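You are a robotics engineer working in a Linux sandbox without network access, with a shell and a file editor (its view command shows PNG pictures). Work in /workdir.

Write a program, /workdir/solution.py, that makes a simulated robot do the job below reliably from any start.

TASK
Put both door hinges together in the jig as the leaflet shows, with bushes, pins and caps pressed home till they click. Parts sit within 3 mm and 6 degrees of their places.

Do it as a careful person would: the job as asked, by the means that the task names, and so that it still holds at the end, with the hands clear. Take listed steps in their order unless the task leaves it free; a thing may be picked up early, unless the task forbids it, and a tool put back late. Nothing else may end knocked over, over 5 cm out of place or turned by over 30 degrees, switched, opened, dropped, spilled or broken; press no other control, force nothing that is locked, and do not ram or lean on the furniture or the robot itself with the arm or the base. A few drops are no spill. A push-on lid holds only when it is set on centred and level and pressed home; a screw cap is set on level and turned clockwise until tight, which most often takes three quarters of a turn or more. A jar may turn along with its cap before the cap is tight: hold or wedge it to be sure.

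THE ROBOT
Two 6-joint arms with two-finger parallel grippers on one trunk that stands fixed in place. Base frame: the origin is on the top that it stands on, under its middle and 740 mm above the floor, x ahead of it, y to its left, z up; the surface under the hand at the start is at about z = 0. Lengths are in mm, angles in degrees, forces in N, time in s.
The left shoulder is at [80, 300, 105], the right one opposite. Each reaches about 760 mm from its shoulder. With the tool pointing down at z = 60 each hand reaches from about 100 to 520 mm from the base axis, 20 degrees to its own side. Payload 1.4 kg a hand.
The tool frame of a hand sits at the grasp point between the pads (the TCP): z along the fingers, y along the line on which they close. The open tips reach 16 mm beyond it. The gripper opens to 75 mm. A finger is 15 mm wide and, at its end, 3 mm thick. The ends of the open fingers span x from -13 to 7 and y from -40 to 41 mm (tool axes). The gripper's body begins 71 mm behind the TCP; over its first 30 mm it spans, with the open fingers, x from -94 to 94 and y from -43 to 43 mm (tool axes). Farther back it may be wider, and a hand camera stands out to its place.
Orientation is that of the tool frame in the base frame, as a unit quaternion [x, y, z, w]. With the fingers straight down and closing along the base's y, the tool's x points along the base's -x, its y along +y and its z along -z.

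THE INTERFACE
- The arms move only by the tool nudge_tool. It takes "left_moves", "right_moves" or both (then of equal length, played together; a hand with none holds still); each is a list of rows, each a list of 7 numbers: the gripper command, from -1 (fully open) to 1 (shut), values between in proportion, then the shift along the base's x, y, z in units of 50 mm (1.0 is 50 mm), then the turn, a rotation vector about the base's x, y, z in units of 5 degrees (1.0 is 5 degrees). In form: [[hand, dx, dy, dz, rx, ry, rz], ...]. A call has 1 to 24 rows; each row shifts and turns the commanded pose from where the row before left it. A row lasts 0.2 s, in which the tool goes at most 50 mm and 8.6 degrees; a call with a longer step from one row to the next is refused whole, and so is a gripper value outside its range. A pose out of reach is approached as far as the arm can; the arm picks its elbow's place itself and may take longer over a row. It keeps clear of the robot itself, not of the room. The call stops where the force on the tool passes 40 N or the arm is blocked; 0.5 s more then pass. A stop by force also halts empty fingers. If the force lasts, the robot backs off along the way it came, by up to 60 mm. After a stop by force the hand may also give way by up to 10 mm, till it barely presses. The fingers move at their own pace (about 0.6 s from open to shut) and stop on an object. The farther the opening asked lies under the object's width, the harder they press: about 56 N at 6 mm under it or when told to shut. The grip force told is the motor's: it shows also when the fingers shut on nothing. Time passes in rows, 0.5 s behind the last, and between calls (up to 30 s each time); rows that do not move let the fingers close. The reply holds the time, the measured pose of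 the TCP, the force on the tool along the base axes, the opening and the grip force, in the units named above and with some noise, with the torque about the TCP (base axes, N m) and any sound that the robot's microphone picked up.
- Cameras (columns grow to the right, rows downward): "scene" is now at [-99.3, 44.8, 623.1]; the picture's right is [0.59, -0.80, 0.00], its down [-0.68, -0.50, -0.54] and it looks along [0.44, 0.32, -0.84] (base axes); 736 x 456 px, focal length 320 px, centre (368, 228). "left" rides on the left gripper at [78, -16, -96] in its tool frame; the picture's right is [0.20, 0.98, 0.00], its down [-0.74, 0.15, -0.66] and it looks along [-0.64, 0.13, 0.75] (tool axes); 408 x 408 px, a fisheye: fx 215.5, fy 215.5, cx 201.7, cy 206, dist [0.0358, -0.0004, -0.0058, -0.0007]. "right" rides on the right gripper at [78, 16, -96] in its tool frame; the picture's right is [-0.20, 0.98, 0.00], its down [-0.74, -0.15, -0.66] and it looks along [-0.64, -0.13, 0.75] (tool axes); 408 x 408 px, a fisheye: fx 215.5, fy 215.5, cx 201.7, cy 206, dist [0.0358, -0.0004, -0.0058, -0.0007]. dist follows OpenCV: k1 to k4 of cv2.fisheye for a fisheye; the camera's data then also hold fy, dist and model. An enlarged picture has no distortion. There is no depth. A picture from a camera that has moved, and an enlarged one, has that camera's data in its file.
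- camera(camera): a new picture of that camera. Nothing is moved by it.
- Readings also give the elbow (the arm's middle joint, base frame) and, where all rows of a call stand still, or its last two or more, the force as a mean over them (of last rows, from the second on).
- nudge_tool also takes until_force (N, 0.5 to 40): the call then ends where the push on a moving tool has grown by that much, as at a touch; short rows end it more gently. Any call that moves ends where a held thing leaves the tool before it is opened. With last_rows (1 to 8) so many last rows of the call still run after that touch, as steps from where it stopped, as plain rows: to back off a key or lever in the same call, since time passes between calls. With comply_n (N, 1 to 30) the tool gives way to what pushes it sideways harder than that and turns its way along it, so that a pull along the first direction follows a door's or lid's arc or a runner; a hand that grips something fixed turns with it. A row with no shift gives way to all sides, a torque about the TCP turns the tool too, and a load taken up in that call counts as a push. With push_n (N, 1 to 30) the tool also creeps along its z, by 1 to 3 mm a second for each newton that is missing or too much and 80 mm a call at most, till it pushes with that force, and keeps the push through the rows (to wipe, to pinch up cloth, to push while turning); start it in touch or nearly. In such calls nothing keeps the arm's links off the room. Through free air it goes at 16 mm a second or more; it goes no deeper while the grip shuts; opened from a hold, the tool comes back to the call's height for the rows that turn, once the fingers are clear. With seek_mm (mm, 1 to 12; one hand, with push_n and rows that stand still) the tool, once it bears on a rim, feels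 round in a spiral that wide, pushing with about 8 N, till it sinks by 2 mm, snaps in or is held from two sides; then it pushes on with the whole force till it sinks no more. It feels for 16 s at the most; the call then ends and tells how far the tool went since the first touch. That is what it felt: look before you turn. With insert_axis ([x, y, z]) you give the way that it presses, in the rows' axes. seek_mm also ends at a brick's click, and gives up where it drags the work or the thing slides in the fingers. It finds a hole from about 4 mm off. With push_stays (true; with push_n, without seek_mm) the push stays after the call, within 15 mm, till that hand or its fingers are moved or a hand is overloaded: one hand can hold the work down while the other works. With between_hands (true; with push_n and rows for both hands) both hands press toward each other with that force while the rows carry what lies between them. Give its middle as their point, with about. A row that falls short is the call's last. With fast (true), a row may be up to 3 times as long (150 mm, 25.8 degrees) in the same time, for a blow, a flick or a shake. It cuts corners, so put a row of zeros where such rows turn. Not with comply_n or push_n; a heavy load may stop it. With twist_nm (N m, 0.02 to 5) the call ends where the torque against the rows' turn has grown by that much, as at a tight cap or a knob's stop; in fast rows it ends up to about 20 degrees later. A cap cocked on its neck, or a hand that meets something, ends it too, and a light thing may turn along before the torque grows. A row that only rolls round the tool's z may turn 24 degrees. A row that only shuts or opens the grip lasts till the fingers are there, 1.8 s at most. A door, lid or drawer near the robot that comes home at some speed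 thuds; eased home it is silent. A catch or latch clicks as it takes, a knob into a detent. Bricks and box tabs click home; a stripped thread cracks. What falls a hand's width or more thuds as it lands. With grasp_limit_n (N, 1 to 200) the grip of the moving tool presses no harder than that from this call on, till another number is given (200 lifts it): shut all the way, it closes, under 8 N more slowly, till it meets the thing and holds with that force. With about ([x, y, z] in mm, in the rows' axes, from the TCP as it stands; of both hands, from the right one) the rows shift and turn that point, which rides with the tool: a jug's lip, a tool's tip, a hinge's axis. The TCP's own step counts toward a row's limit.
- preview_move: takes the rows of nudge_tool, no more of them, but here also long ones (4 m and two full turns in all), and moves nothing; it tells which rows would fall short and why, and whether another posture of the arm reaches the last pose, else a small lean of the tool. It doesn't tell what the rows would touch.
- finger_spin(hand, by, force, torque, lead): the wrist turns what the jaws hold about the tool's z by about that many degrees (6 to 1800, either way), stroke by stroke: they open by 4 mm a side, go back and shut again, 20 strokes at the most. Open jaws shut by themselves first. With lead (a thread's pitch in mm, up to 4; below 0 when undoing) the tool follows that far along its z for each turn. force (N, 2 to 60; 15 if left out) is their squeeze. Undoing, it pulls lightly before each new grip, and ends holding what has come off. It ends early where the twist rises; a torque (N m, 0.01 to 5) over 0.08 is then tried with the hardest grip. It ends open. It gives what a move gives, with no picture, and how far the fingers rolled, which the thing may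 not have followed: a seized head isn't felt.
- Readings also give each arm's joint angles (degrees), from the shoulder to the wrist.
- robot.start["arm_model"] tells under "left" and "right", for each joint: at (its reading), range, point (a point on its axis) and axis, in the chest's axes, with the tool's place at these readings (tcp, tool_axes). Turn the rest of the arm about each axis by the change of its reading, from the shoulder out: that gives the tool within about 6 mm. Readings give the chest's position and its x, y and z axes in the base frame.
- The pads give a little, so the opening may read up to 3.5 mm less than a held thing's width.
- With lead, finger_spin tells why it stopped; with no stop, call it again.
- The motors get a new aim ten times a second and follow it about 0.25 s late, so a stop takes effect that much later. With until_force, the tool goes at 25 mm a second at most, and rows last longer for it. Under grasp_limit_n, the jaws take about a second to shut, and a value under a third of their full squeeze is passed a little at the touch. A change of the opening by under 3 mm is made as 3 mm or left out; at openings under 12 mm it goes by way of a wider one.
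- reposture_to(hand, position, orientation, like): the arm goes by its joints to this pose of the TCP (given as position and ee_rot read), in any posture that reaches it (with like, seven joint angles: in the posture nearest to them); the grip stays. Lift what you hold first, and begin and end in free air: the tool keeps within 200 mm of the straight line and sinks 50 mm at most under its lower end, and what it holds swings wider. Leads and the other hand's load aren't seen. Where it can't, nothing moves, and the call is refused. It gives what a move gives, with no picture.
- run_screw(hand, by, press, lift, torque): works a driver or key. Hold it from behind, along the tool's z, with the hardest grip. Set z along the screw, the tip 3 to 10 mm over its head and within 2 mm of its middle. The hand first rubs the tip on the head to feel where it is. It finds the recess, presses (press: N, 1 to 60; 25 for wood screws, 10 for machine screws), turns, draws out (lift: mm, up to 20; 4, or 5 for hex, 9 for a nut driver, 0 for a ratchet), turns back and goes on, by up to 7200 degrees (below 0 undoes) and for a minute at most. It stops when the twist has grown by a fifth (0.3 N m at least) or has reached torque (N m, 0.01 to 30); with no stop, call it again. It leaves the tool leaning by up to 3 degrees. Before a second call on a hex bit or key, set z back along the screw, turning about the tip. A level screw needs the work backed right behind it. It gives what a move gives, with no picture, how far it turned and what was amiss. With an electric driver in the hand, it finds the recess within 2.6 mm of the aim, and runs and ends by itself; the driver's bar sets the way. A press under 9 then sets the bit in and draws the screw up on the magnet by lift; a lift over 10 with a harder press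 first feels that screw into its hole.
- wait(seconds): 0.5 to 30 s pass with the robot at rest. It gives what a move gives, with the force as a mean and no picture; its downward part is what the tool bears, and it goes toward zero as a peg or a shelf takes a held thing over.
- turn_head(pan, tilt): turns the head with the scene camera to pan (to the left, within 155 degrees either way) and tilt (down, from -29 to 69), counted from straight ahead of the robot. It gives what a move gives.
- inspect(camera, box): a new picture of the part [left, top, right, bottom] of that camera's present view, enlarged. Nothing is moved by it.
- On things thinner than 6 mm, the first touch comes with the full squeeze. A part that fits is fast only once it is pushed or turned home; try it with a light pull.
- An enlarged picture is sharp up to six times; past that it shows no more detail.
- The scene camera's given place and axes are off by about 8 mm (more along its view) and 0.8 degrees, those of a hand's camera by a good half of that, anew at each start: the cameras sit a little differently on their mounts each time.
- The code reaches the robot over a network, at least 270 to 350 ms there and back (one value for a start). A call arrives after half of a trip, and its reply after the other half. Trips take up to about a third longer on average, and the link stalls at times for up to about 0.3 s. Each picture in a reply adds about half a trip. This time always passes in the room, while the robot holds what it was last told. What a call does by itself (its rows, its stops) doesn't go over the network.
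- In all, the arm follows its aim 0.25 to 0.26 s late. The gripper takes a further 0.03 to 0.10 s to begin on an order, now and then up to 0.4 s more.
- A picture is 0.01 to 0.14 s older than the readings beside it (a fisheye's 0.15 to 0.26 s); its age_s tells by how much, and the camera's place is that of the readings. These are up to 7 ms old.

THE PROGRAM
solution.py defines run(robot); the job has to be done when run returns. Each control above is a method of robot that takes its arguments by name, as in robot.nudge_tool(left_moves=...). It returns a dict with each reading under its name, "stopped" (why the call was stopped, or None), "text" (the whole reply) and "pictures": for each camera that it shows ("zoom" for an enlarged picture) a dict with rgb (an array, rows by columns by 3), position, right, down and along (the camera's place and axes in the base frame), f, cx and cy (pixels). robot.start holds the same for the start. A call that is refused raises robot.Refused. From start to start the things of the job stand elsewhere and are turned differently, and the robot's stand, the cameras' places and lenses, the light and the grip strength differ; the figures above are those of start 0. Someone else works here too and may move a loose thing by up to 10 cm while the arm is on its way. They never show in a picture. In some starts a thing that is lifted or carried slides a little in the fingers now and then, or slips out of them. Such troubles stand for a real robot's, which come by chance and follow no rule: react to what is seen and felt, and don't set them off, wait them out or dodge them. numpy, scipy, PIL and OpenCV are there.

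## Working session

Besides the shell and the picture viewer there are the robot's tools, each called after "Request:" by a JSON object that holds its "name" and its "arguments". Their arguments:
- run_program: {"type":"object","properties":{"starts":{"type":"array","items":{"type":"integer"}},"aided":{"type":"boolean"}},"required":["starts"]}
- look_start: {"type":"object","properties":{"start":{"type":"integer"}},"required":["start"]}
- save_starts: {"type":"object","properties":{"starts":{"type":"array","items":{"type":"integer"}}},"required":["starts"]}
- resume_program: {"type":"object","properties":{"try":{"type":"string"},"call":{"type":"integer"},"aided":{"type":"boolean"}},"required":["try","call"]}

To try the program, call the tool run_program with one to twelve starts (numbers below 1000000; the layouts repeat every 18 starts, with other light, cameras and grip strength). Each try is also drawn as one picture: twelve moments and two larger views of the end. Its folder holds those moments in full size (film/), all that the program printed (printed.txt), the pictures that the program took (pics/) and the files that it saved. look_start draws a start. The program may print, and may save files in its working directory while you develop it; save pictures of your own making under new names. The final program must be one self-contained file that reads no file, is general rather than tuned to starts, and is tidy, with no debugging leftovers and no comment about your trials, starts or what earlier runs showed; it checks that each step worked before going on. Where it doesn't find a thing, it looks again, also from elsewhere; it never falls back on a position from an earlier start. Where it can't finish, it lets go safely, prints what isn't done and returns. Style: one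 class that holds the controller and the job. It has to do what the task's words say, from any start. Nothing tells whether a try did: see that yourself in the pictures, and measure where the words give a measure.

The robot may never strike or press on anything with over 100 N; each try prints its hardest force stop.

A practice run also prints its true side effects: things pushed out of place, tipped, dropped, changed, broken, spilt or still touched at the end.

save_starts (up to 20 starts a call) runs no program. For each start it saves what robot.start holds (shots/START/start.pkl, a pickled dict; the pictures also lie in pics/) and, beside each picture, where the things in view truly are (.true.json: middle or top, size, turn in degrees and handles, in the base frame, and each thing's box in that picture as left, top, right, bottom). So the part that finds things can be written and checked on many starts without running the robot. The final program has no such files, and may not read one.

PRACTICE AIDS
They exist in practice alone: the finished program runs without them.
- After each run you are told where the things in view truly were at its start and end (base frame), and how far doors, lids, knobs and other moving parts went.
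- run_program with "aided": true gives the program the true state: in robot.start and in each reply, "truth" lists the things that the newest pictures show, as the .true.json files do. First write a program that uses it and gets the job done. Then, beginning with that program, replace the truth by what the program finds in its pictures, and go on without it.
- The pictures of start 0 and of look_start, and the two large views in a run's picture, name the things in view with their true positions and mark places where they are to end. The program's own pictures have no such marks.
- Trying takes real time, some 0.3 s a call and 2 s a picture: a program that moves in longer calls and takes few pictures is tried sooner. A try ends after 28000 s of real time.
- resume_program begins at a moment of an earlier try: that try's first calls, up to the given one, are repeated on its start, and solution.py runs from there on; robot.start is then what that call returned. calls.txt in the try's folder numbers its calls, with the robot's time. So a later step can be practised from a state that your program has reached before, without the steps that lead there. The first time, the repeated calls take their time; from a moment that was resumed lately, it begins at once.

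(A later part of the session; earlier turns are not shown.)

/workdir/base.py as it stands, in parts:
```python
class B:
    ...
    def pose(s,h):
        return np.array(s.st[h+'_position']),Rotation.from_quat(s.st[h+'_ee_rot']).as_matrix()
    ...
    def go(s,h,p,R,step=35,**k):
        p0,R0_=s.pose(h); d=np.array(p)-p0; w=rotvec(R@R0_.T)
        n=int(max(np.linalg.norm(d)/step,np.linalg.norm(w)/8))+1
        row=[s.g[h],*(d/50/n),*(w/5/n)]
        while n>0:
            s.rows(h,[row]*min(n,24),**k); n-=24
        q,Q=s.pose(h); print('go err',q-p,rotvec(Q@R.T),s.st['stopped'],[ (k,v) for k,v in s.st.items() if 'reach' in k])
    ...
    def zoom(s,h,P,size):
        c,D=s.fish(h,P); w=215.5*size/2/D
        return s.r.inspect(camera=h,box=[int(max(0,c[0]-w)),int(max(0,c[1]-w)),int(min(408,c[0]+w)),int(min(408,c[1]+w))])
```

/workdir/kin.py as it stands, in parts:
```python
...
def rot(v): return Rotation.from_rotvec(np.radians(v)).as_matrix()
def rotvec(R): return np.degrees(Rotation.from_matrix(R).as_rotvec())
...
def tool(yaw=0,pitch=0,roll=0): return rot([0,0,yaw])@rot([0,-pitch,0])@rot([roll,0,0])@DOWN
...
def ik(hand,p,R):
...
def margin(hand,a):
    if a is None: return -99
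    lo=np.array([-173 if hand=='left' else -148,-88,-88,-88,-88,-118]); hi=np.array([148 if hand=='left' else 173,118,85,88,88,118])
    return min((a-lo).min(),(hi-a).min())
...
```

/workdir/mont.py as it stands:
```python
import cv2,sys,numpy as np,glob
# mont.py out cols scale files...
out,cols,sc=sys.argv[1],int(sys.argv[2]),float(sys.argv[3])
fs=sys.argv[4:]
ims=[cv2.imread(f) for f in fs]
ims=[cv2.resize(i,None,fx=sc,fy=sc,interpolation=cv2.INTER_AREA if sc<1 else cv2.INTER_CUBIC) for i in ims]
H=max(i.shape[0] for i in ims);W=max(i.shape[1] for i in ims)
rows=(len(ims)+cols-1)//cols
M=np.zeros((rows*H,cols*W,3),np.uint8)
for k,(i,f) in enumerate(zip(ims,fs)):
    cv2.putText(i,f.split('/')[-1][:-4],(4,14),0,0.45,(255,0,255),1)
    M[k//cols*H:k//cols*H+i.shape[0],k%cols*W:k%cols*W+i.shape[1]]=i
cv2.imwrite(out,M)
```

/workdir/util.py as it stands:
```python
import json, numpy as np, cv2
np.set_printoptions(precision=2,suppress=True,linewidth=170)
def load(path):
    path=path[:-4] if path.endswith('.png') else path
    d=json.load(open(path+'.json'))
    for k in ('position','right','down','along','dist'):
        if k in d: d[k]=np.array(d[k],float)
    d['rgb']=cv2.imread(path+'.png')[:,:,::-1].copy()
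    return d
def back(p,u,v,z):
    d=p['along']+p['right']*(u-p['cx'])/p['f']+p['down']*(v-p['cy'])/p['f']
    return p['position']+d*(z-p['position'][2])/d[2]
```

```bash
cd /workdir; f=(runs/007_start1/pics/*zoom.png); echo ${#f[@]}; python3 mont.py view/a.png 4 1 ${f[@]:0:12};  python3 mont.py view/b.png 4 1 ${f[@]:12:12}; python3 mont.py view/c.png 4 1 ${f[@]:24:12}
```

```text
32
```

View /workdir/view/a.png

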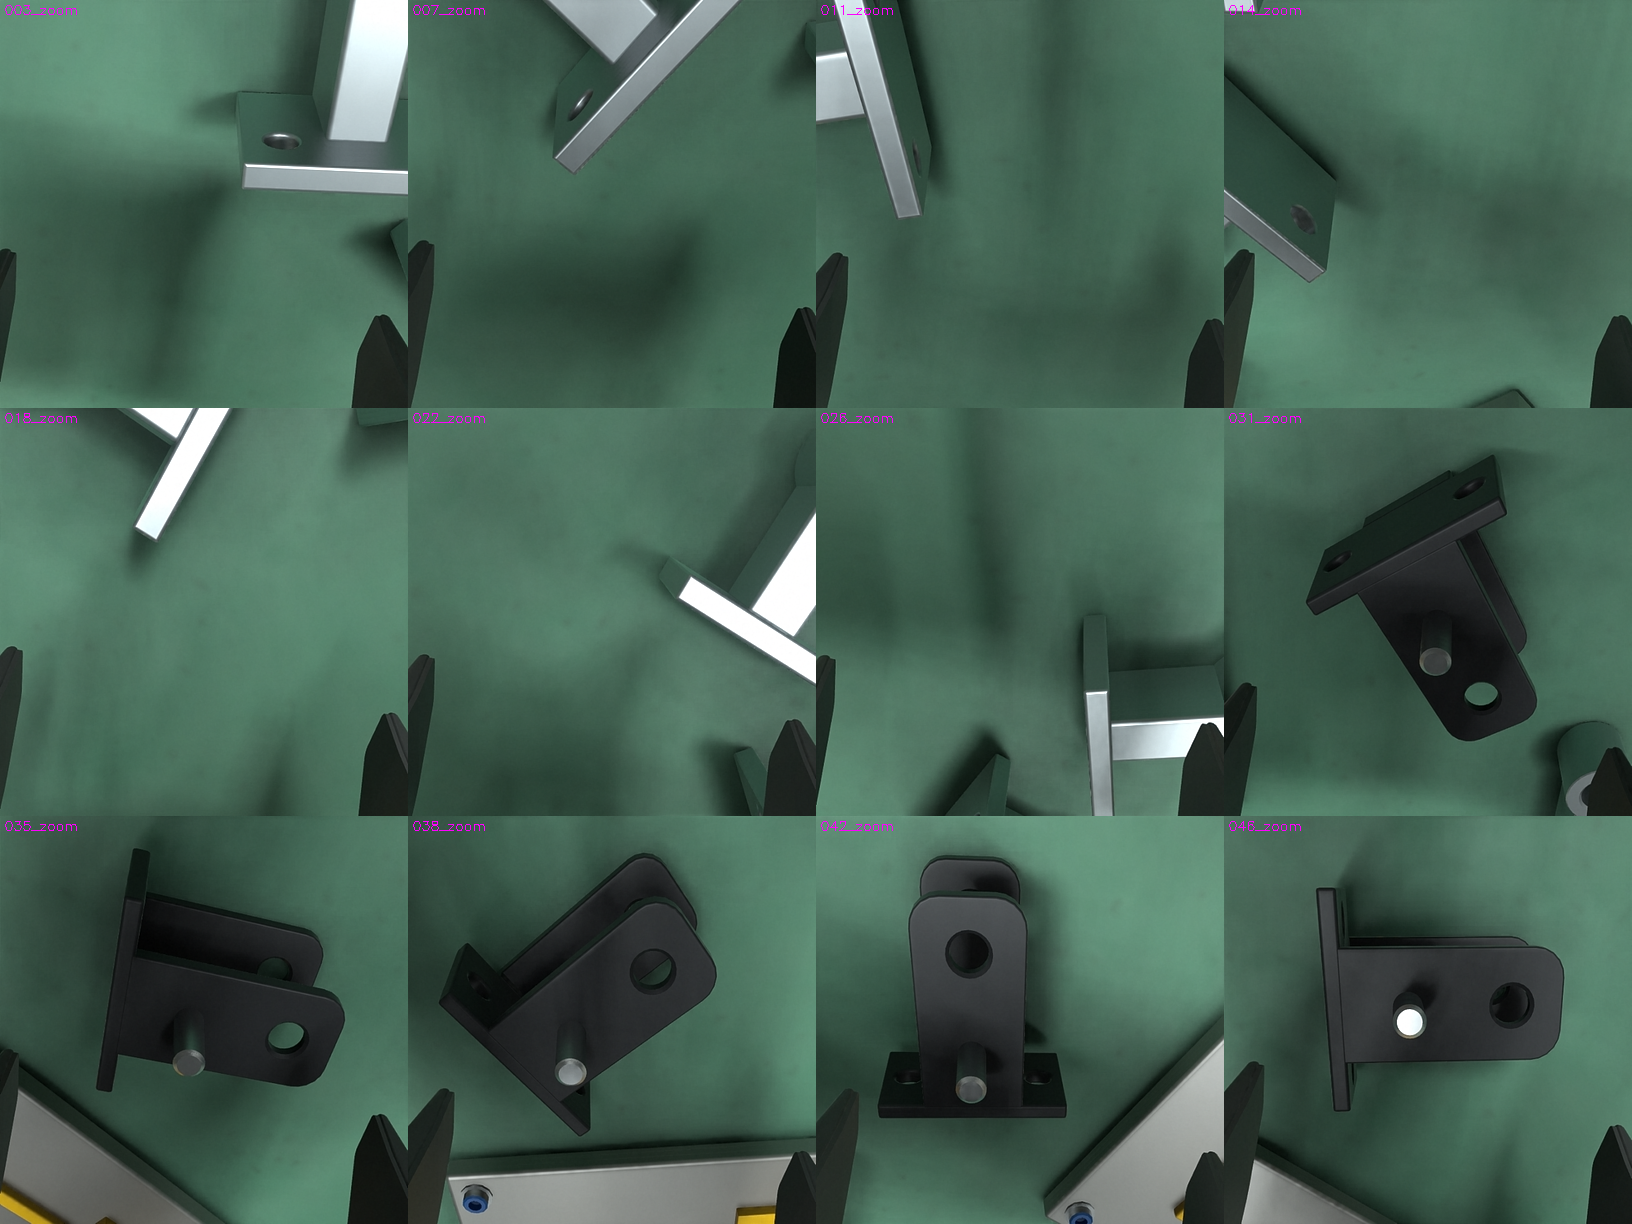

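View /workdir/view/b.png

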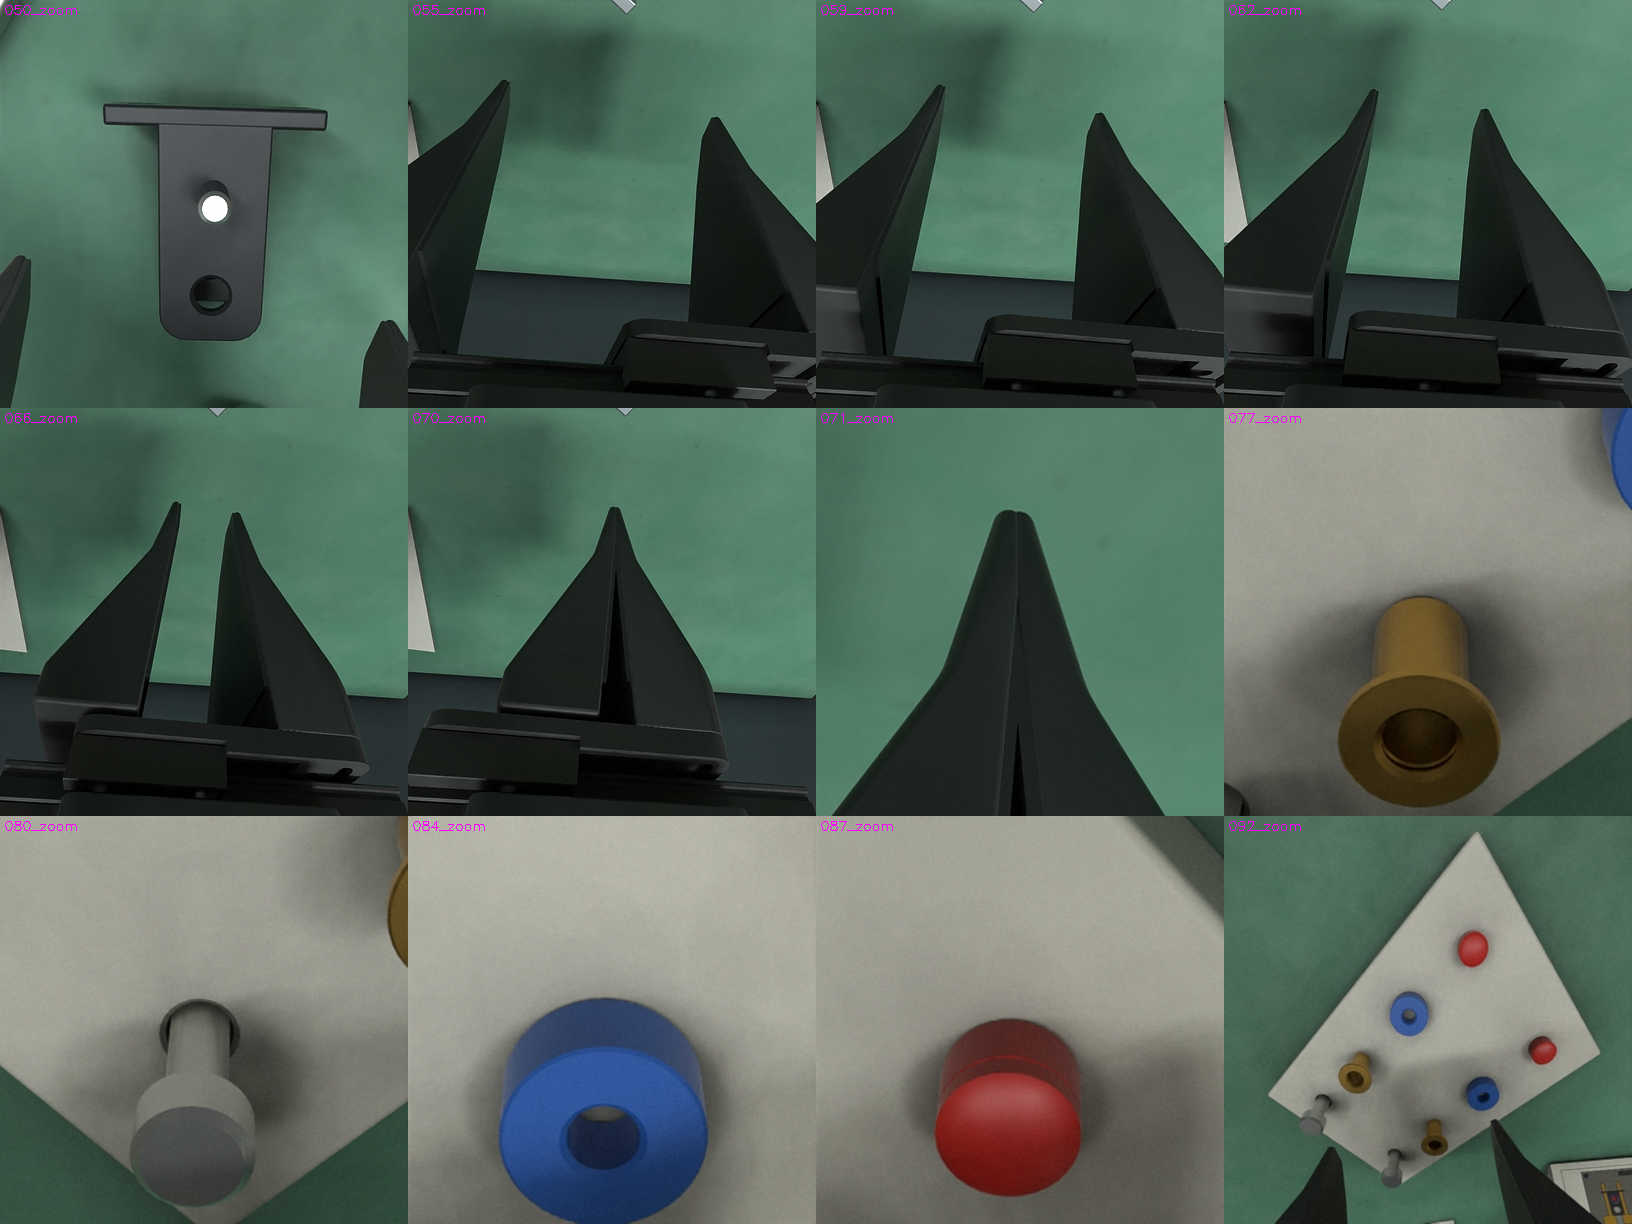

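View /workdir/view/c.png

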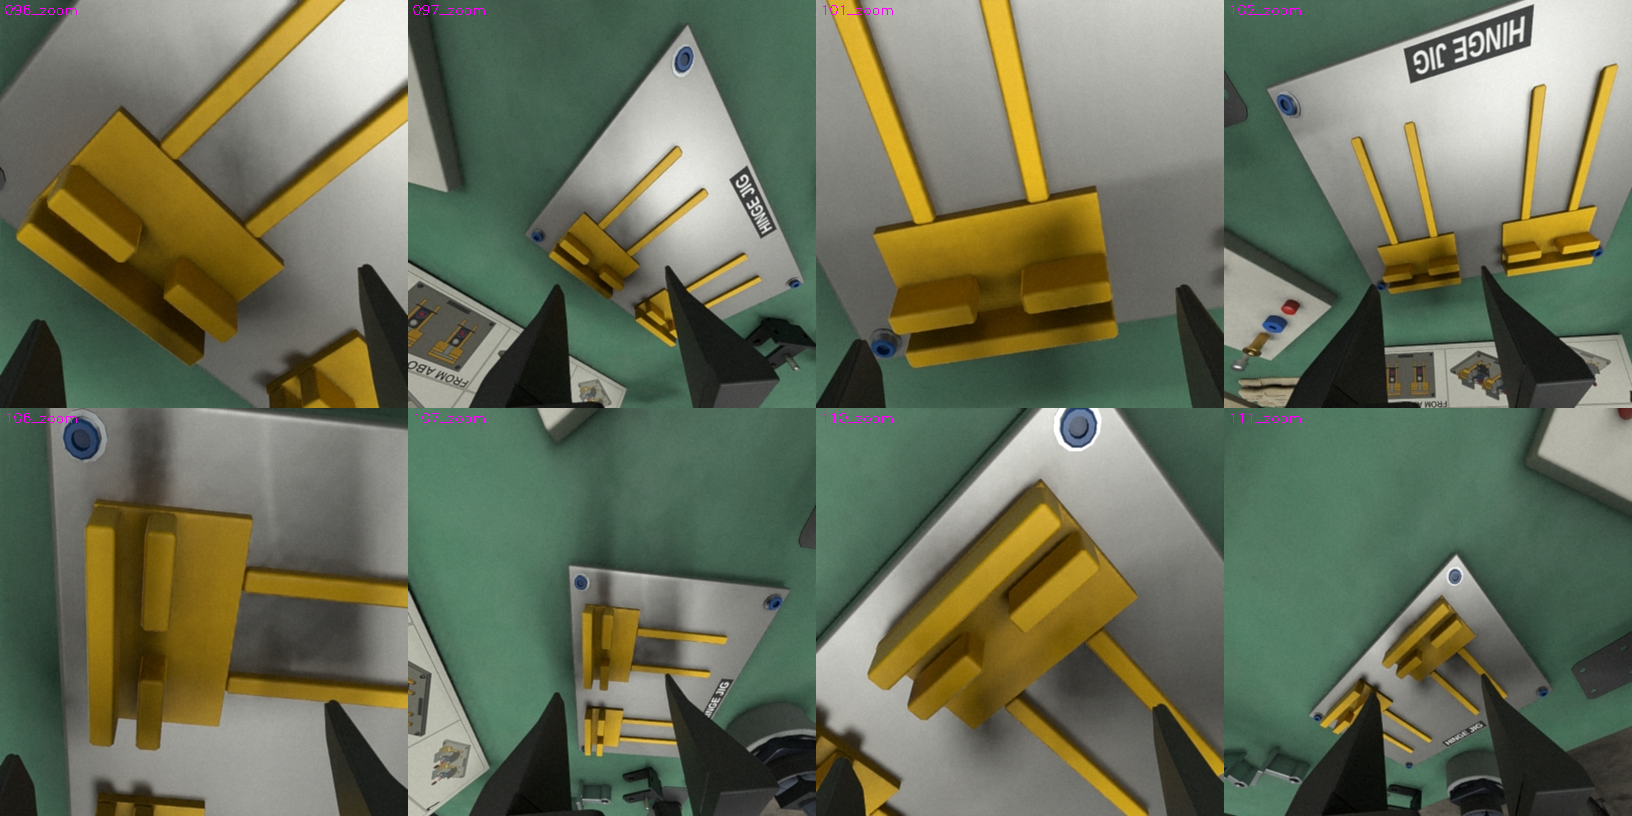

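```bash
cd /workdir; cat >> base.py <<'E'
    def szoom(s,P,size):
        p=s.r.camera(camera='scene')['pictures']['scene']
        d=np.array(P)-p['position']; z=d@p['along']
        c=np.array([p['cx']+p['f']*d@p['right']/z,p['cy']+p['f']*d@p['down']/z]); h=p['f']*size/2/z; w=h*736/456
        return s.r.inspect(camera='scene',box=[int(max(0,c[0]-w)),int(max(0,c[1]-h)),int(min(736,c[0]+w)),int(min(456,c[1]+h))])
E
cat kin.py base.py > solution.py; cat >> solution.py <<'E'
np.set_printoptions(precision=2,suppress=True,linewidth=170)
def run(robot):
    b=B(robot); h='left'
    def view(h,T,yaw,pitch,size,back=25,up=70):
        R=tool(yaw,pitch); p=np.array(T)+R@[-back,0,-up]
        print(T,yaw,pitch,p,margin(h,ik(h,p,R)))
        b.go(h,p,R); robot.wait(seconds=0.5); b.zoom(h,T,size)
    for yaw,pitch in ((0,0),(-50,0),(-100,0),(-100,25),(-60,-15),(30,-15),(80,0),(0,25)):
        view(h,[289,295,25],yaw,pitch,115,-10,75)
    b.go(h,[250,200,130],tool(0))
    for yaw,pitch in ((-50,30),(-100,30),(-150,30),(30,30)):
        view(h,[152,156,30],yaw,pitch,115,-10,75)
    b.go(h,[250,200,150],tool(0,20))
    robot.turn_head(pan=0,tilt=50)
    for yaw,pitch,roll in ((-70,60,0),(-90,90,0)):
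        b.go(h,[250,0,250],tool(yaw,pitch,roll)); robot.wait(seconds=0.5)
        p,R=b.pose(h); b.szoom(p-R[:,2]*70,250); b.szoom(p-R[:,2]*25,110)
    for r in (45,-45,-100):
        b.go(h,[250,0,250],tool(-90,90)@rot([0,0,r])); robot.wait(seconds=0.5)
        p,R=b.pose(h); b.szoom(p-R[:,2]*70,250); b.szoom(p-R[:,2]*25,110)
E
```

```text
(no output)
```

Request:
{"name": "run_program", "arguments": {"starts": [1]}}

```text
start 1: the program ran to its end; ended at 87 s after 69 calls; force stops 0; side effects: none; picture: runs/008_start1/film.png
truly, at the start (base frame, mm): body leaf middle [286.0, 191.0, 22.0], turned -93.0 degrees; forked door leaf middle [26.0, 162.0, 33.0], turned -68.0 degrees; stop roller middle [210.0, -361.0, 28.0], turned 120.0 degrees; body leaf middle [289.0, 295.0, 22.0], turned -125.0 degrees; forked door leaf middle [152.0, 156.0, 33.0], turned -55.0 degrees; stop roller middle [279.0, -320.0, 28.0], turned 120.0 degrees; hinge bush middle [235.0, -404.0, 36.0], turned 120.0 degrees; hinge pin middle [260.0, -447.0, 32.0], turned 120.0 degrees; roller cap middle [185.0, -317.0, 29.0], turned 120.0 degrees; hinge bush middle [304.0, -364.0, 36.0], turned 120.0 degrees; hinge pin middle [329.0, -407.0, 32.0], turned 120.0 degrees; roller cap middle [254.0, -277.0, 29.0], turned 120.0 degrees; hinge parts board middle [257.0, -362.0, 15.0], turned -60.0 degrees; leaflet middle [510.0, -56.0, 133.0], turned -95.0 degrees; work gloves middle [549.0, -512.0, 13.0], turned -98.0 degrees
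truly, at the end (base frame, mm): body leaf middle [286.0, 191.0, 22.0], turned -93.0 degrees; forked door leaf middle [26.0, 162.0, 33.0], turned -68.0 degrees; stop roller middle [210.0, -361.0, 28.0], turned 120.0 degrees; body leaf middle [289.0, 295.0, 22.0], turned -125.0 degrees; forked door leaf middle [152.0, 156.0, 33.0], turned -55.0 degrees; stop roller middle [279.0, -320.0, 28.0], turned 120.0 degrees; hinge bush middle [235.0, -404.0, 36.0], turned 120.0 degrees; hinge pin middle [260.0, -447.0, 32.0], turned 120.0 degrees; roller cap middle [185.0, -317.0, 29.0], turned 120.0 degrees; hinge bush middle [304.0, -364.0, 36.0], turned 120.0 degrees; hinge pin middle [329.0, -407.0, 32.0], turned 120.0 degrees; roller cap middle [254.0, -277.0, 29.0], turned 120.0 degrees; hinge parts board middle [257.0, -362.0, 15.0], turned -60.0 degrees; leaflet middle [510.0, -56.0, 133.0], turned -95.0 degrees; work gloves middle [549.0, -512.0, 13.0], turned -98.0 degrees
[289, 295, 25] 0 0 [279. 295. 100.] 18.269281443861914
go err [ 2.  -2.1 -0.5] [-0.34  0.46 -0.23] None []
[289, 295, 25] -50 0 [282.57 302.66 100.  ] 18.15516127383374
go err [-1.27  1.84  1.3 ] [-0.44 -0.68  0.82] None []
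[289, 295, 25] -100 0 [290.74 304.85 100.  ] 17.42656041816828
go err [ 2.26 -0.35 -0.3 ] [-0.35 -0.29 -0.23] None []
[289, 295, 25] -100 25 [296.08 335.14  88.75] 0.6770074555494432
go err [-6.78  0.46  0.25] [1.1  0.17 0.72] None []
[289, 295, 25] -60 -15 [293.88 286.55 100.03] 10.766201532171635
go err [ 2.42  0.25 -0.73] [-1.02 -0.26 -1.26] None []
[289, 295, 25] 30 -15 [297.45 299.88 100.03] 7.001795474649285
go err [ 1.95  0.12 -1.03] [-0.11  1.25 -0.82] None []
[289, 295, 25] 80 0 [287.26 285.15 100.  ] 17.78504682966617
go err [-0.56  0.35  2.6 ] [-0.2  -0.47  0.59] None []
[289, 295, 25] 0 25 [248.24 295.    88.75] 36.77149563642365
go err [0.86 0.1  0.75] [-0.22 -0.41  1.01] None []
go err [ 0.7  4.6 -2.3] [-0.34 -0.69 -0.92] None []
[152, 156, 30] -50 30 [122.33 191.36  89.95] 25.5003117124026
go err [23.17 -2.36  9.55] [2.23 5.99 8.43] None [('left hand out of reach, approached as far as the arm can', "row 7 (row 7: the arm would meet the robot's body; short by 8.0 mm and 4.0 degrees)")]
[152, 156, 30] -100 30 [160.02 201.46  89.95] 17.440292508675938
go err [-14.62 -12.46   9.45] [ 4.84  4.76 58.36] None [('left hand out of reach, approached as far as the arm can', "row 1 (row 1: the arm would meet the robot's body; short by 2.0 mm and 7.0 degrees)")]
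[152, 156, 30] -150 30 [191.98 179.08  89.95] -5.776205677963318
go err [-46.68  10.02   9.25] [  7.14   2.53 108.3 ] None [('left hand out of reach, approached as far as the arm can', "row 1 (row 1: the arm would meet the robot's body; short by 4.0 mm and 8.0 degrees)")]
[152, 156, 30] 30 30 [112.02 132.92  89.95] -1.467270519086
go err [ 3.58  3.58 -1.05] [ 0.52 -0.26 -1.23] None []
go err [-3.5  0.2  0.5] [0.62 0.89 0.46] None []
go err [-1.3  2.3 -5.9] [0.32 0.77 0.29] None []
go err [ 2.2 -6.  10.3] [-1.37 -1.72 -0.11] None []
go err [ 1.7  0.2 -4.3] [ 0.3   0.95 -0.12] None []
go err [-2.3 -0.1 -5.6] [ 0.93  0.28 -0.14] None []
go err [0.5 0.4 7.3] [-0.6  -1.08  0.54] None []
```

```bash
cd /workdir; f=(runs/008_start1/pics/*zoom.png); echo ${#f[@]}; python3 mont.py view/a.png 4 1 ${f[@]:0:12};  python3 mont.py view/b.png 2 1 ${f[@]:14:8}
```

```text
22
```

View /workdir/view/a.png

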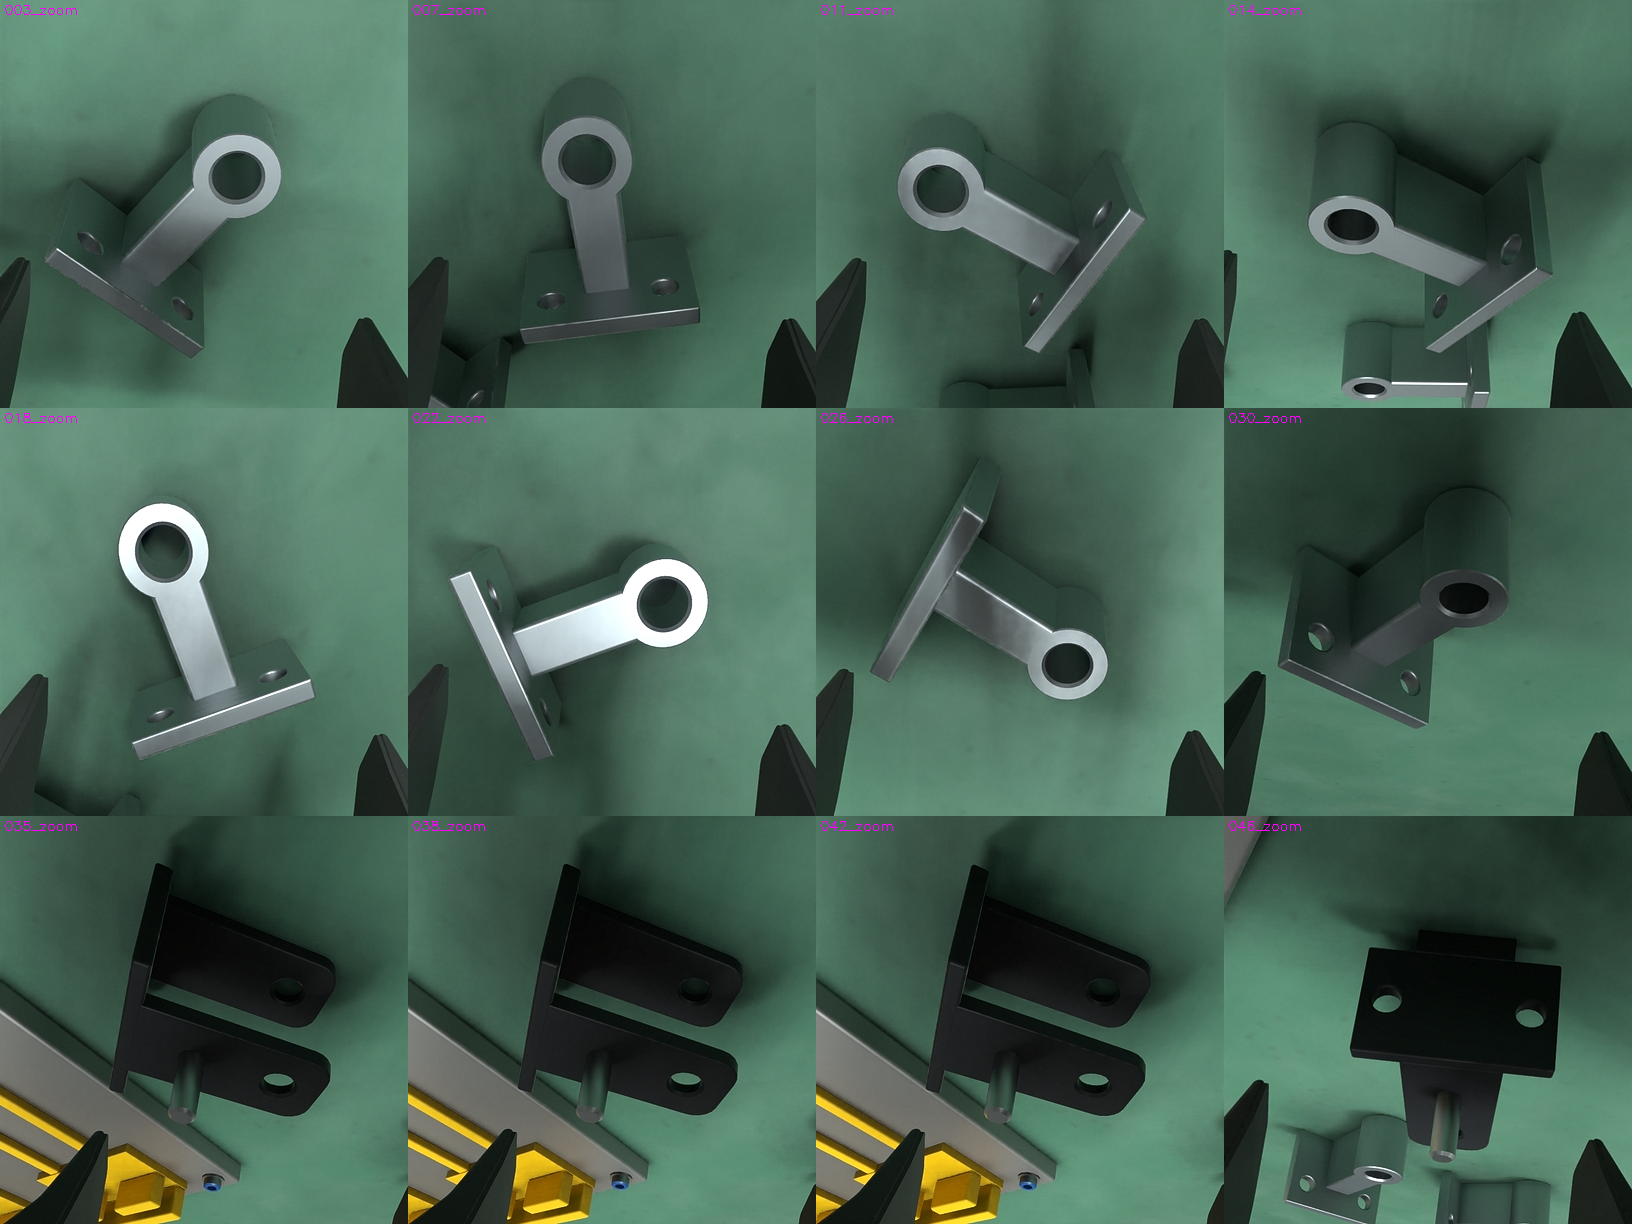

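View /workdir/view/b.png

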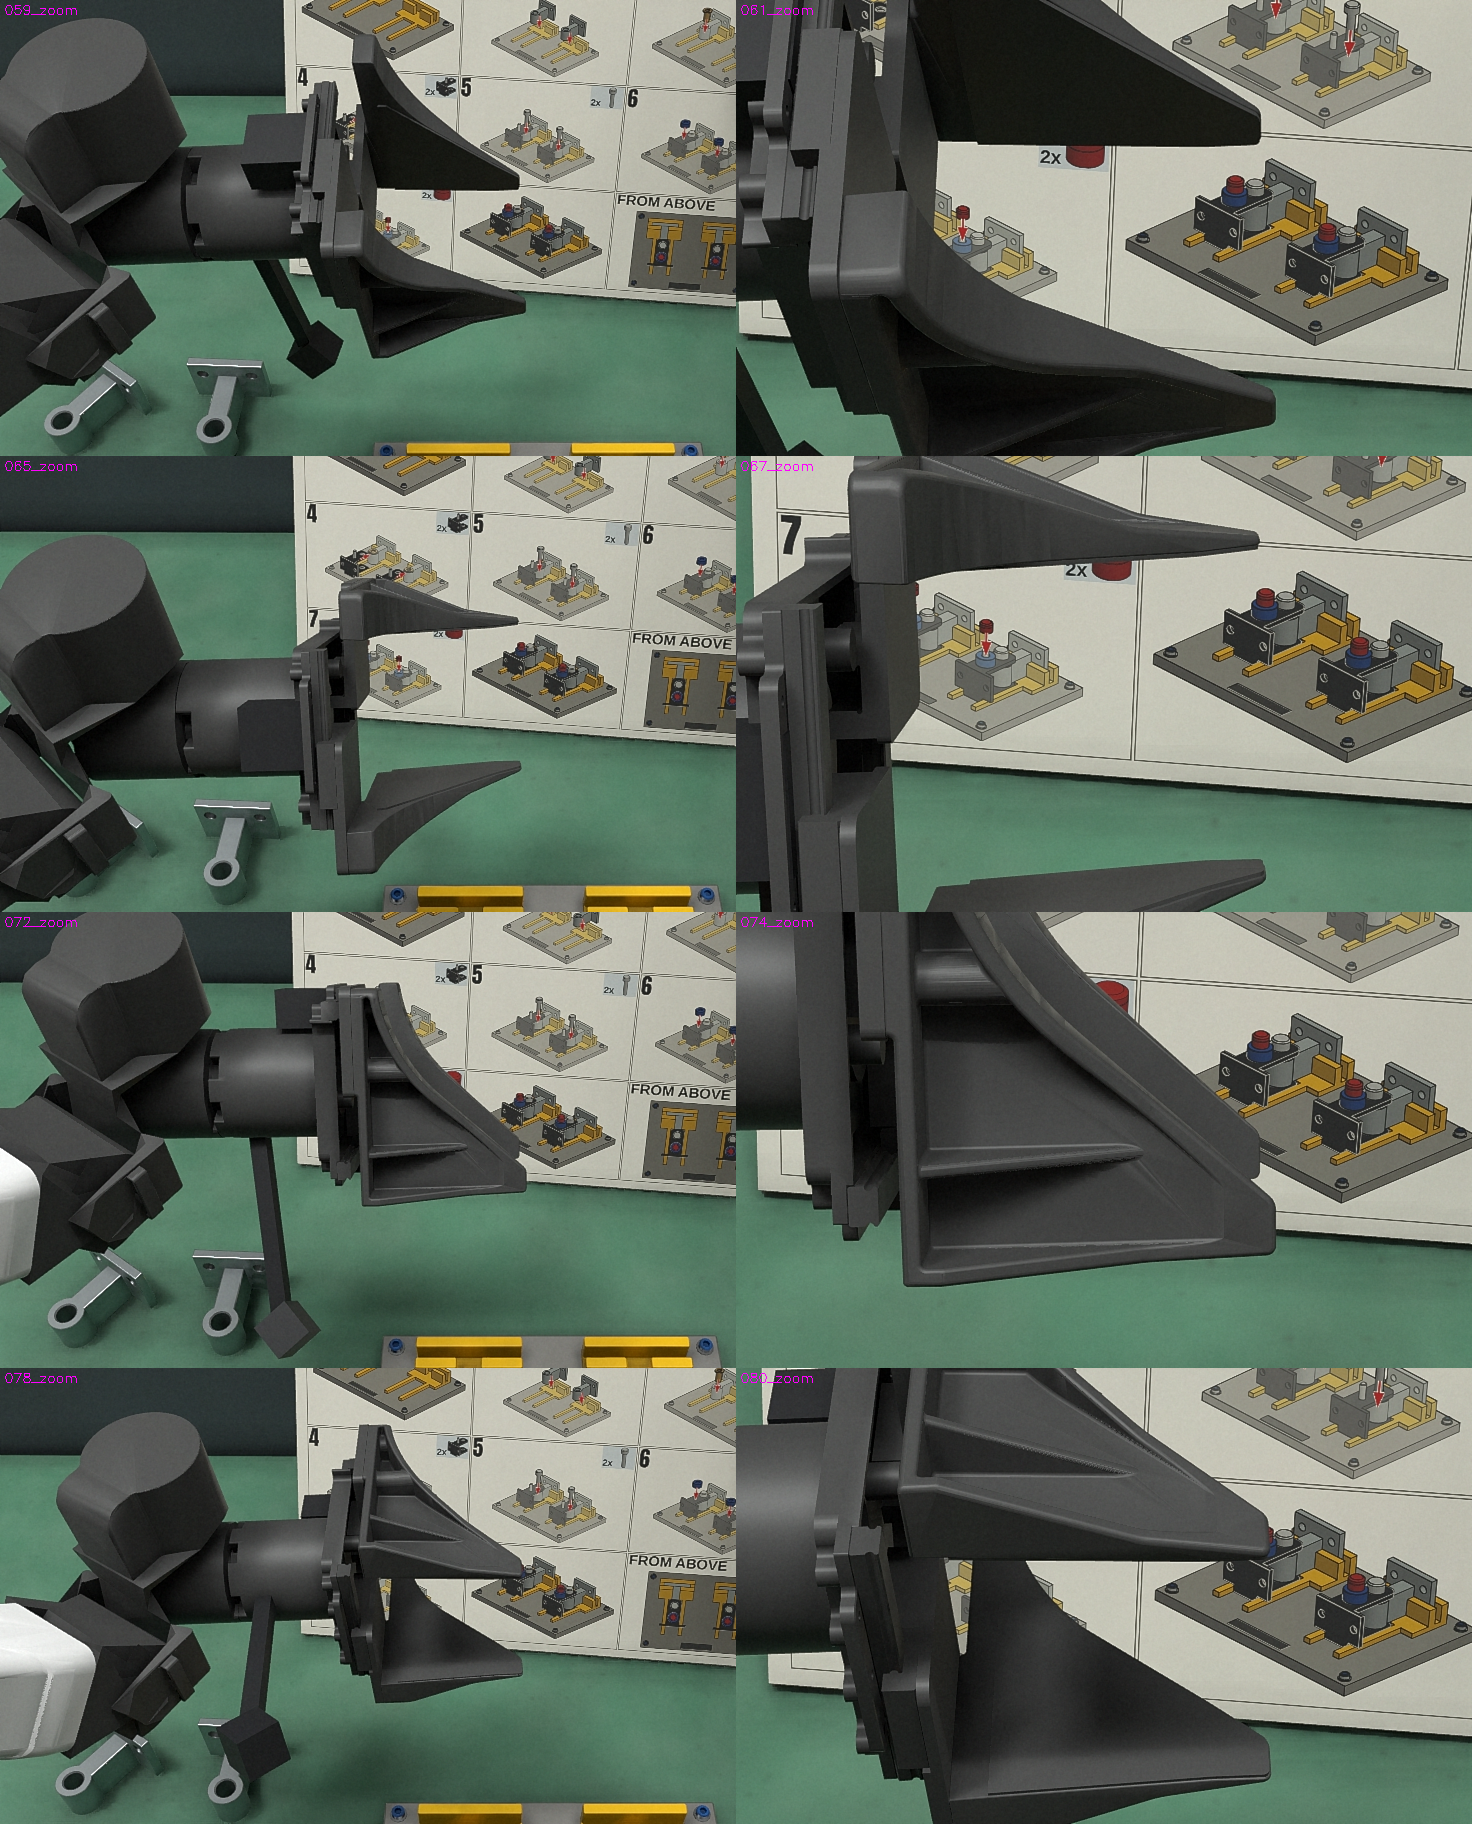

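```bash
cd /workdir; mkdir -p dev; cat > dev/meas.py <<'E'
"""Bundle-fit of shape parameters from several pictures (development only)."""
import sys; sys.path.insert(0,'/workdir')
from util import *
from kin import rot,rotvec
from scipy.optimize import least_squares
def prism(out,z0,z1,smooth=False):
    out=np.array(out,float); n=len(out); d=np.roll(out,-1,0)-out
    N=np.c_[d[:,1],-d[:,0],np.zeros(n)]; N/=np.linalg.norm(N,axis=1)[:,None]
    return dict(out=out,z0=z0,z1=z1,N=np.vstack([N,[0,0,1],[0,0,-1]]),D=np.r_[(N[:,:2]*out).sum(1),z1,-z0],smooth=smooth)
def box(x0,x1,y0,y1,z0,z1): return prism([(x0,y0),(x1,y0),(x1,y1),(x0,y1)],z0,z1)
def drum(x,y,r,z0,z1):
    a=np.arange(24)*np.pi/12
    s=prism(np.c_[x+r*np.cos(a),y+r*np.sin(a)],z0,z1,True); s['c']=(x,y,r); return s
def hidden(solids,P,C,eps=0.25):
    h=np.zeros(len(P),bool); d=C-P
    for s in solids:
        a=P@s['N'].T-s['D']+eps; b=d@s['N'].T
        with np.errstate(divide='ignore',invalid='ignore'): t=-a/b
        lo=np.where(b<0,t,0).max(1).clip(0); hi=np.where(b>0,t,1).min(1).clip(None,1)
        h|=lo<hi
    return h
def samples(model,C,K=10):
    P=[];T=[]
    f=(np.arange(K)+.5)/K*.8+.1
    for s in model['solids']:
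        o=s['out'];n=len(o)
        if 'c' in s:
            x,y,r=s['c']; a=np.arange(36)*np.pi/18
            for z in (s['z0'],s['z1']):
                P.append(np.c_[x+r*np.cos(a),y+r*np.sin(a),np.full(36,z)]);T.append(np.c_[-np.sin(a),np.cos(a),0*a])
            b=np.arctan2(C[1]-y,C[0]-x); c=np.arccos(min(1,r/np.hypot(C[1]-y,C[0]-x)))
            for a in (b-c,b+c):
                P.append(np.c_[np.full(K,x+r*np.cos(a)),np.full(K,y+r*np.sin(a)),s['z0']+f*(s['z1']-s['z0'])]);T.append(np.tile([0,0,1.],(K,1)))
            continue
        for i in range(n):
            a,b=o[i],o[(i+1)%n]; ff=f if (n==4 or i in s.get('long',())) else np.array([.5])
            for z in (s['z0'],s['z1']):
                P.append(np.c_[a+ff[:,None]*(b-a),np.full(len(ff),z)]);T.append(np.tile(np.r_[(b-a)/np.linalg.norm(b-a),0],(len(ff),1)))
            if n==4 or i in s.get('sharp',()):
                P.append(np.c_[np.tile(a,(K,1)),s['z0']+f*(s['z1']-s['z0'])]);T.append(np.tile([0,0,1.],(K,1)))
    for c,r,ax in model.get('rings',[]):
        a=np.arange(30)*np.pi/15; u=np.array([1.,0,0]); v=np.array([0,1.,0]) if ax==2 else np.array([0,0,1.])
        P.append(np.array(c)+r*(np.cos(a)[:,None]*u+np.sin(a)[:,None]*v));T.append(-np.sin(a)[:,None]*u+np.cos(a)[:,None]*v)
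    for a,b in model.get('lines',[]):
        a=np.array(a,float);b=np.array(b,float);P.append(a+f[:,None]*(b-a));T.append(np.tile((b-a)/np.linalg.norm(b-a),(K,1)))
    return np.vstack(P),np.vstack(T)
def proj(p,X): return np.c_[p['cx']+p['f']*X[:,0]/X[:,2],p['cy']+p['f']*X[:,1]/X[:,2]]-0.5
def campose(p,pos,yaw):
    Rc=np.array([p['right'],p['down'],p['along']]); u,_,v=np.linalg.svd(Rc); Rc=u@v
    return np.r_[rotvec(Rc@rot([0,0,yaw])),Rc@(np.array(pos)-p['position'])]
def geom(p,model,x):
    R=rot(x[:3]);t=x[3:];C=-R.T@t
    P,T=samples(model,C); uv=proj(p,P@R.T+t); d=proj(p,(P+.1*T)@R.T+t)-uv; d/=np.linalg.norm(d,axis=1)[:,None]+1e-9
    return P,C,uv,np.c_[-d[:,1],d[:,0]]
def search(p,model,x,L):
    P,C,uv,n=geom(p,model,x); H,W=p['rgb'].shape[:2]
    ok=~hidden(model['solids'],P,C)&(uv>3).all(1)&(uv[:,0]<W-4)&(uv[:,1]<H-4)
    if 'img' not in p: p['img']=cv2.GaussianBlur(np.sqrt(p['rgb'].astype(np.float32))*16,(0,0),0.8)
    s=np.arange(-L-1,L+1.1,.5); prof=0
    for k in (-2,-1,0,1,2):
        q=(uv[:,None]+s[None,:,None]*n[:,None]+k*n[:,None,::-1]*[1,-1]).astype(np.float32)
        prof=prof+cv2.remap(p['img'],q[...,0],q[...,1],cv2.INTER_LINEAR,borderMode=cv2.BORDER_REPLICATE)/5
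    g=np.linalg.norm(prof[:,2:]-prof[:,:-2],axis=2); s=s[1:-1]
    pk=np.zeros_like(g); pk[:,1:-1]=g[:,1:-1]*((g[:,1:-1]>=g[:,2:])&(g[:,1:-1]>g[:,:-2]))
    i=(np.sqrt(pk)*np.exp(-.5*(s/L*1.3)**2)).argmax(1).clip(1,len(s)-2); r=np.arange(len(i))
    a,b,c=g[r,i-1],g[r,i],g[r,i+1]; off=s[i]+.25*(a-c)/(a-2*b+c-1e-9)
    ok&=pk[r,i]>3
    return ok,uv+off[:,None]*n,np.minimum(b/15,1)
def coarse(p,model,x,L=50):
    P,C,uv,n=geom(p,model,x); ok=~hidden(model['solids'],P,C)
    im=cv2.GaussianBlur(np.sqrt(p['rgb'].astype(np.float32))*16,(0,0),1.5)
    gx=cv2.Sobel(im,-1,1,0)/8;gy=cv2.Sobel(im,-1,0,1)/8; H,W=im.shape[:2]; M=[]
    for k in range(8):
        g=np.minimum(np.linalg.norm(gx*np.cos(k*np.pi/8)+gy*np.sin(k*np.pi/8),axis=2),12)-.5*np.minimum(np.linalg.norm(-gx*np.sin(k*np.pi/8)+gy*np.cos(k*np.pi/8),axis=2),12)
        M.append(np.pad(cv2.GaussianBlur(g,(0,0),2.5),L))
    S=0
    for (u,v),nn in zip(uv[ok].round().astype(int),n[ok]):
        if 0<=u<W and 0<=v<H: S=S+M[int(round(np.arctan2(nn[1],nn[0])/np.pi*8))%8][v:v+2*L+1,u:u+2*L+1]
    j,i=np.unravel_index(S.argmax(),S.shape); x=x.copy(); x[3:5]+=np.array([i-L,j-L])*x[5]/p['f']; return x
def bundle(pics,make,par,free,X,Ls=(8,6,4,3,2,2),shape_from=2,prior=None):
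    par=dict(par); X=[x.copy() for x in X]
    for it,L in enumerate(Ls):
        m=make(par); obs=[search(p,m,x,L) for p,x in zip(pics,X)]
        fr=free if it>=shape_from else []
        for k,(p,o) in enumerate(zip(pics,obs)):
            def res(x):
                _,_,uv,n=geom(p,m,x); return (((uv-o[1])*n).sum(1)*o[2])[o[0]]
            if not fr: X[k]=least_squares(res,X[k],loss='cauchy',f_scale=L/5,max_nfev=15).x
        if fr:
            for _ in range(3):
                ms=[make({**par,k:par[k]+.01}) for k in fr]; m=make(par); Js=[];rs=[]
                for k,(p,o) in enumerate(zip(pics,obs)):
                    def res(m,x):
                        _,_,uv,n=geom(p,m,x); return ((uv-o[1])*n).sum(1)[o[0]]
                    r=res(m,X[k]); J=np.zeros((len(r),len(fr)+6*len(pics)))
                    for j,mm in enumerate(ms): J[:,j]=(res(mm,X[k])-r)/.01
                    for j in range(6): J[:,len(fr)+6*k+j]=(res(m,X[k]+.01*np.eye(6)[j])-r)/.01
                    w=o[2][o[0]]/np.sqrt(1+(r/(L/4))**2); Js.append(J*w[:,None]); rs.append(r*w)
                J=np.vstack(Js);r=np.concatenate(rs); A=J.T@J+np.eye(J.shape[1])*.1; d=-np.linalg.solve(A,J.T@r)
                for j,k in enumerate(fr): par[k]+=d[j]
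                for k in range(len(pics)): X[k]+=d[len(fr)+6*k:len(fr)+6*k+6]
    if free:
        sd=np.sqrt(np.diag(np.linalg.inv(A)))*r.std()
        print('rms',r.std(),{k:(round(par[k],2),round(sd[j],2)) for j,k in enumerate(free)})
    return par,X
def draw(pics,model,X,out,cols=4,sc=1):
    ims=[]
    for p,x in zip(pics,X):
        im=cv2.resize((255*(p['rgb'][:,:,::-1]/255.)**.65).astype(np.uint8),None,fx=sc,fy=sc,interpolation=cv2.INTER_CUBIC)
        P,C,uv,n=geom(p,model,x); ok=~hidden(model['solids'],P,C)
        for u,v in (uv[ok]+.5)*sc-.5:
            if 0<=u<im.shape[1]-1 and 0<=v<im.shape[0]-1: cv2.circle(im,(int(u*16),int(v*16)),10,(0,0,255),-1,cv2.LINE_AA,4)
        ims.append(im)
    H=max(i.shape[0] for i in ims);W=max(i.shape[1] for i in ims)
    M=np.zeros(((len(ims)+cols-1)//cols*H,cols*W,3),np.uint8)
    for k,i in enumerate(ims): M[k//cols*H:k//cols*H+i.shape[0],k%cols*W:k%cols*W+i.shape[1]]=i
    cv2.imwrite(out,M)
E
cat > dev/m_body.py <<'E'
from meas import *
import glob
def make(q):
    return dict(solids=[drum(0,0,q['r'],0,q['h']),box(-q['nw'],q['nw'],0,q['y0']+1,0,q['nh']),box(-29,29,q['y0'],q['y1'],0,q['H'])],
      rings=[((0,0,q['h']),q['ri'],2),((0,0,q['h']-1.),q['ri2'],2)]+[((s*q['hx'],y,q['hz']),q['hr'],1) for s in (-1,1) for y in (q['y0'],q['y1'])],
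      lines=[((-q['nw'],q['y0'],q['nh']),(q['nw'],q['y0'],q['nh']))])
par=dict(r=13,h=32,nw=7,nh=32,y0=46,y1=52,H=44,ri=8.3,ri2=7.3,hx=19,hz=33,hr=4.5)
fs=sorted(glob.glob('runs/008_start1/pics/*zoom.png'))[:8]; pics=[load(f) for f in fs]
yaw=-125; pos=np.array([289,295,0])-rot([0,0,yaw])@[0,19.5,0]
X=[coarse(p,make(par),campose(p,pos,yaw)) for p in pics]
par,X=bundle(pics,make,par,list(par),X,Ls=(10,8,6,5,4,3,3,2,2))
draw(pics,make(par),X,'view/a.png')
for p,x in zip(pics,X):
    x0=campose(p,pos,yaw); Rc=np.array([p['right'],p['down'],p['along']])
    print(Rc.T@rotvec(rot(x[:3])@rot(x0[:3]).T),Rc.T@(x[3:]-x0[3:]))
E
python3 dev/m_body.py
```

```text
rms 0.25736883563500645 {'r': (np.float64(12.86), np.float64(0.01)), 'h': (np.float64(30.27), np.float64(0.06)), 'nw': (np.float64(7.12), np.float64(0.01)), 'nh': (np.float64(30.67), np.float64(0.05)), 'y0': (np.float64(45.32), np.float64(0.02)), 'y1': (np.float64(51.62), np.float64(0.03)), 'H': (np.float64(45.36), np.float64(0.05)), 'ri': (np.float64(8.29), np.float64(0.01)), 'ri2': (np.float64(7.3), np.float64(0.81)), 'hx': (np.float64(19.3), np.float64(0.02)), 'hz': (np.float64(32.36), np.float64(0.05)), 'hr': (np.float64(4.68), np.float64(0.01))}
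[-1.53  3.89  3.68] [-4.99 -6.51 -2.82]
[-1.67  4.15  3.82] [-8.63 -4.85 -3.74]
[0.97 3.35 4.47] [-11.09   0.47  -4.55]
[-5.19  3.27  1.64] [-8.63 -3.19  1.17]
[-1.19  2.15  4.1 ] [-10.96  -0.72  -3.16]
[-6.26 -6.62  0.22] [  2.2  -10.3    5.96]
[-0.63  5.11  3.84] [-1.67 -1.99 -5.38]
[-1.72  3.79  2.72] [-3.25 -6.6  -7.2 ]
```

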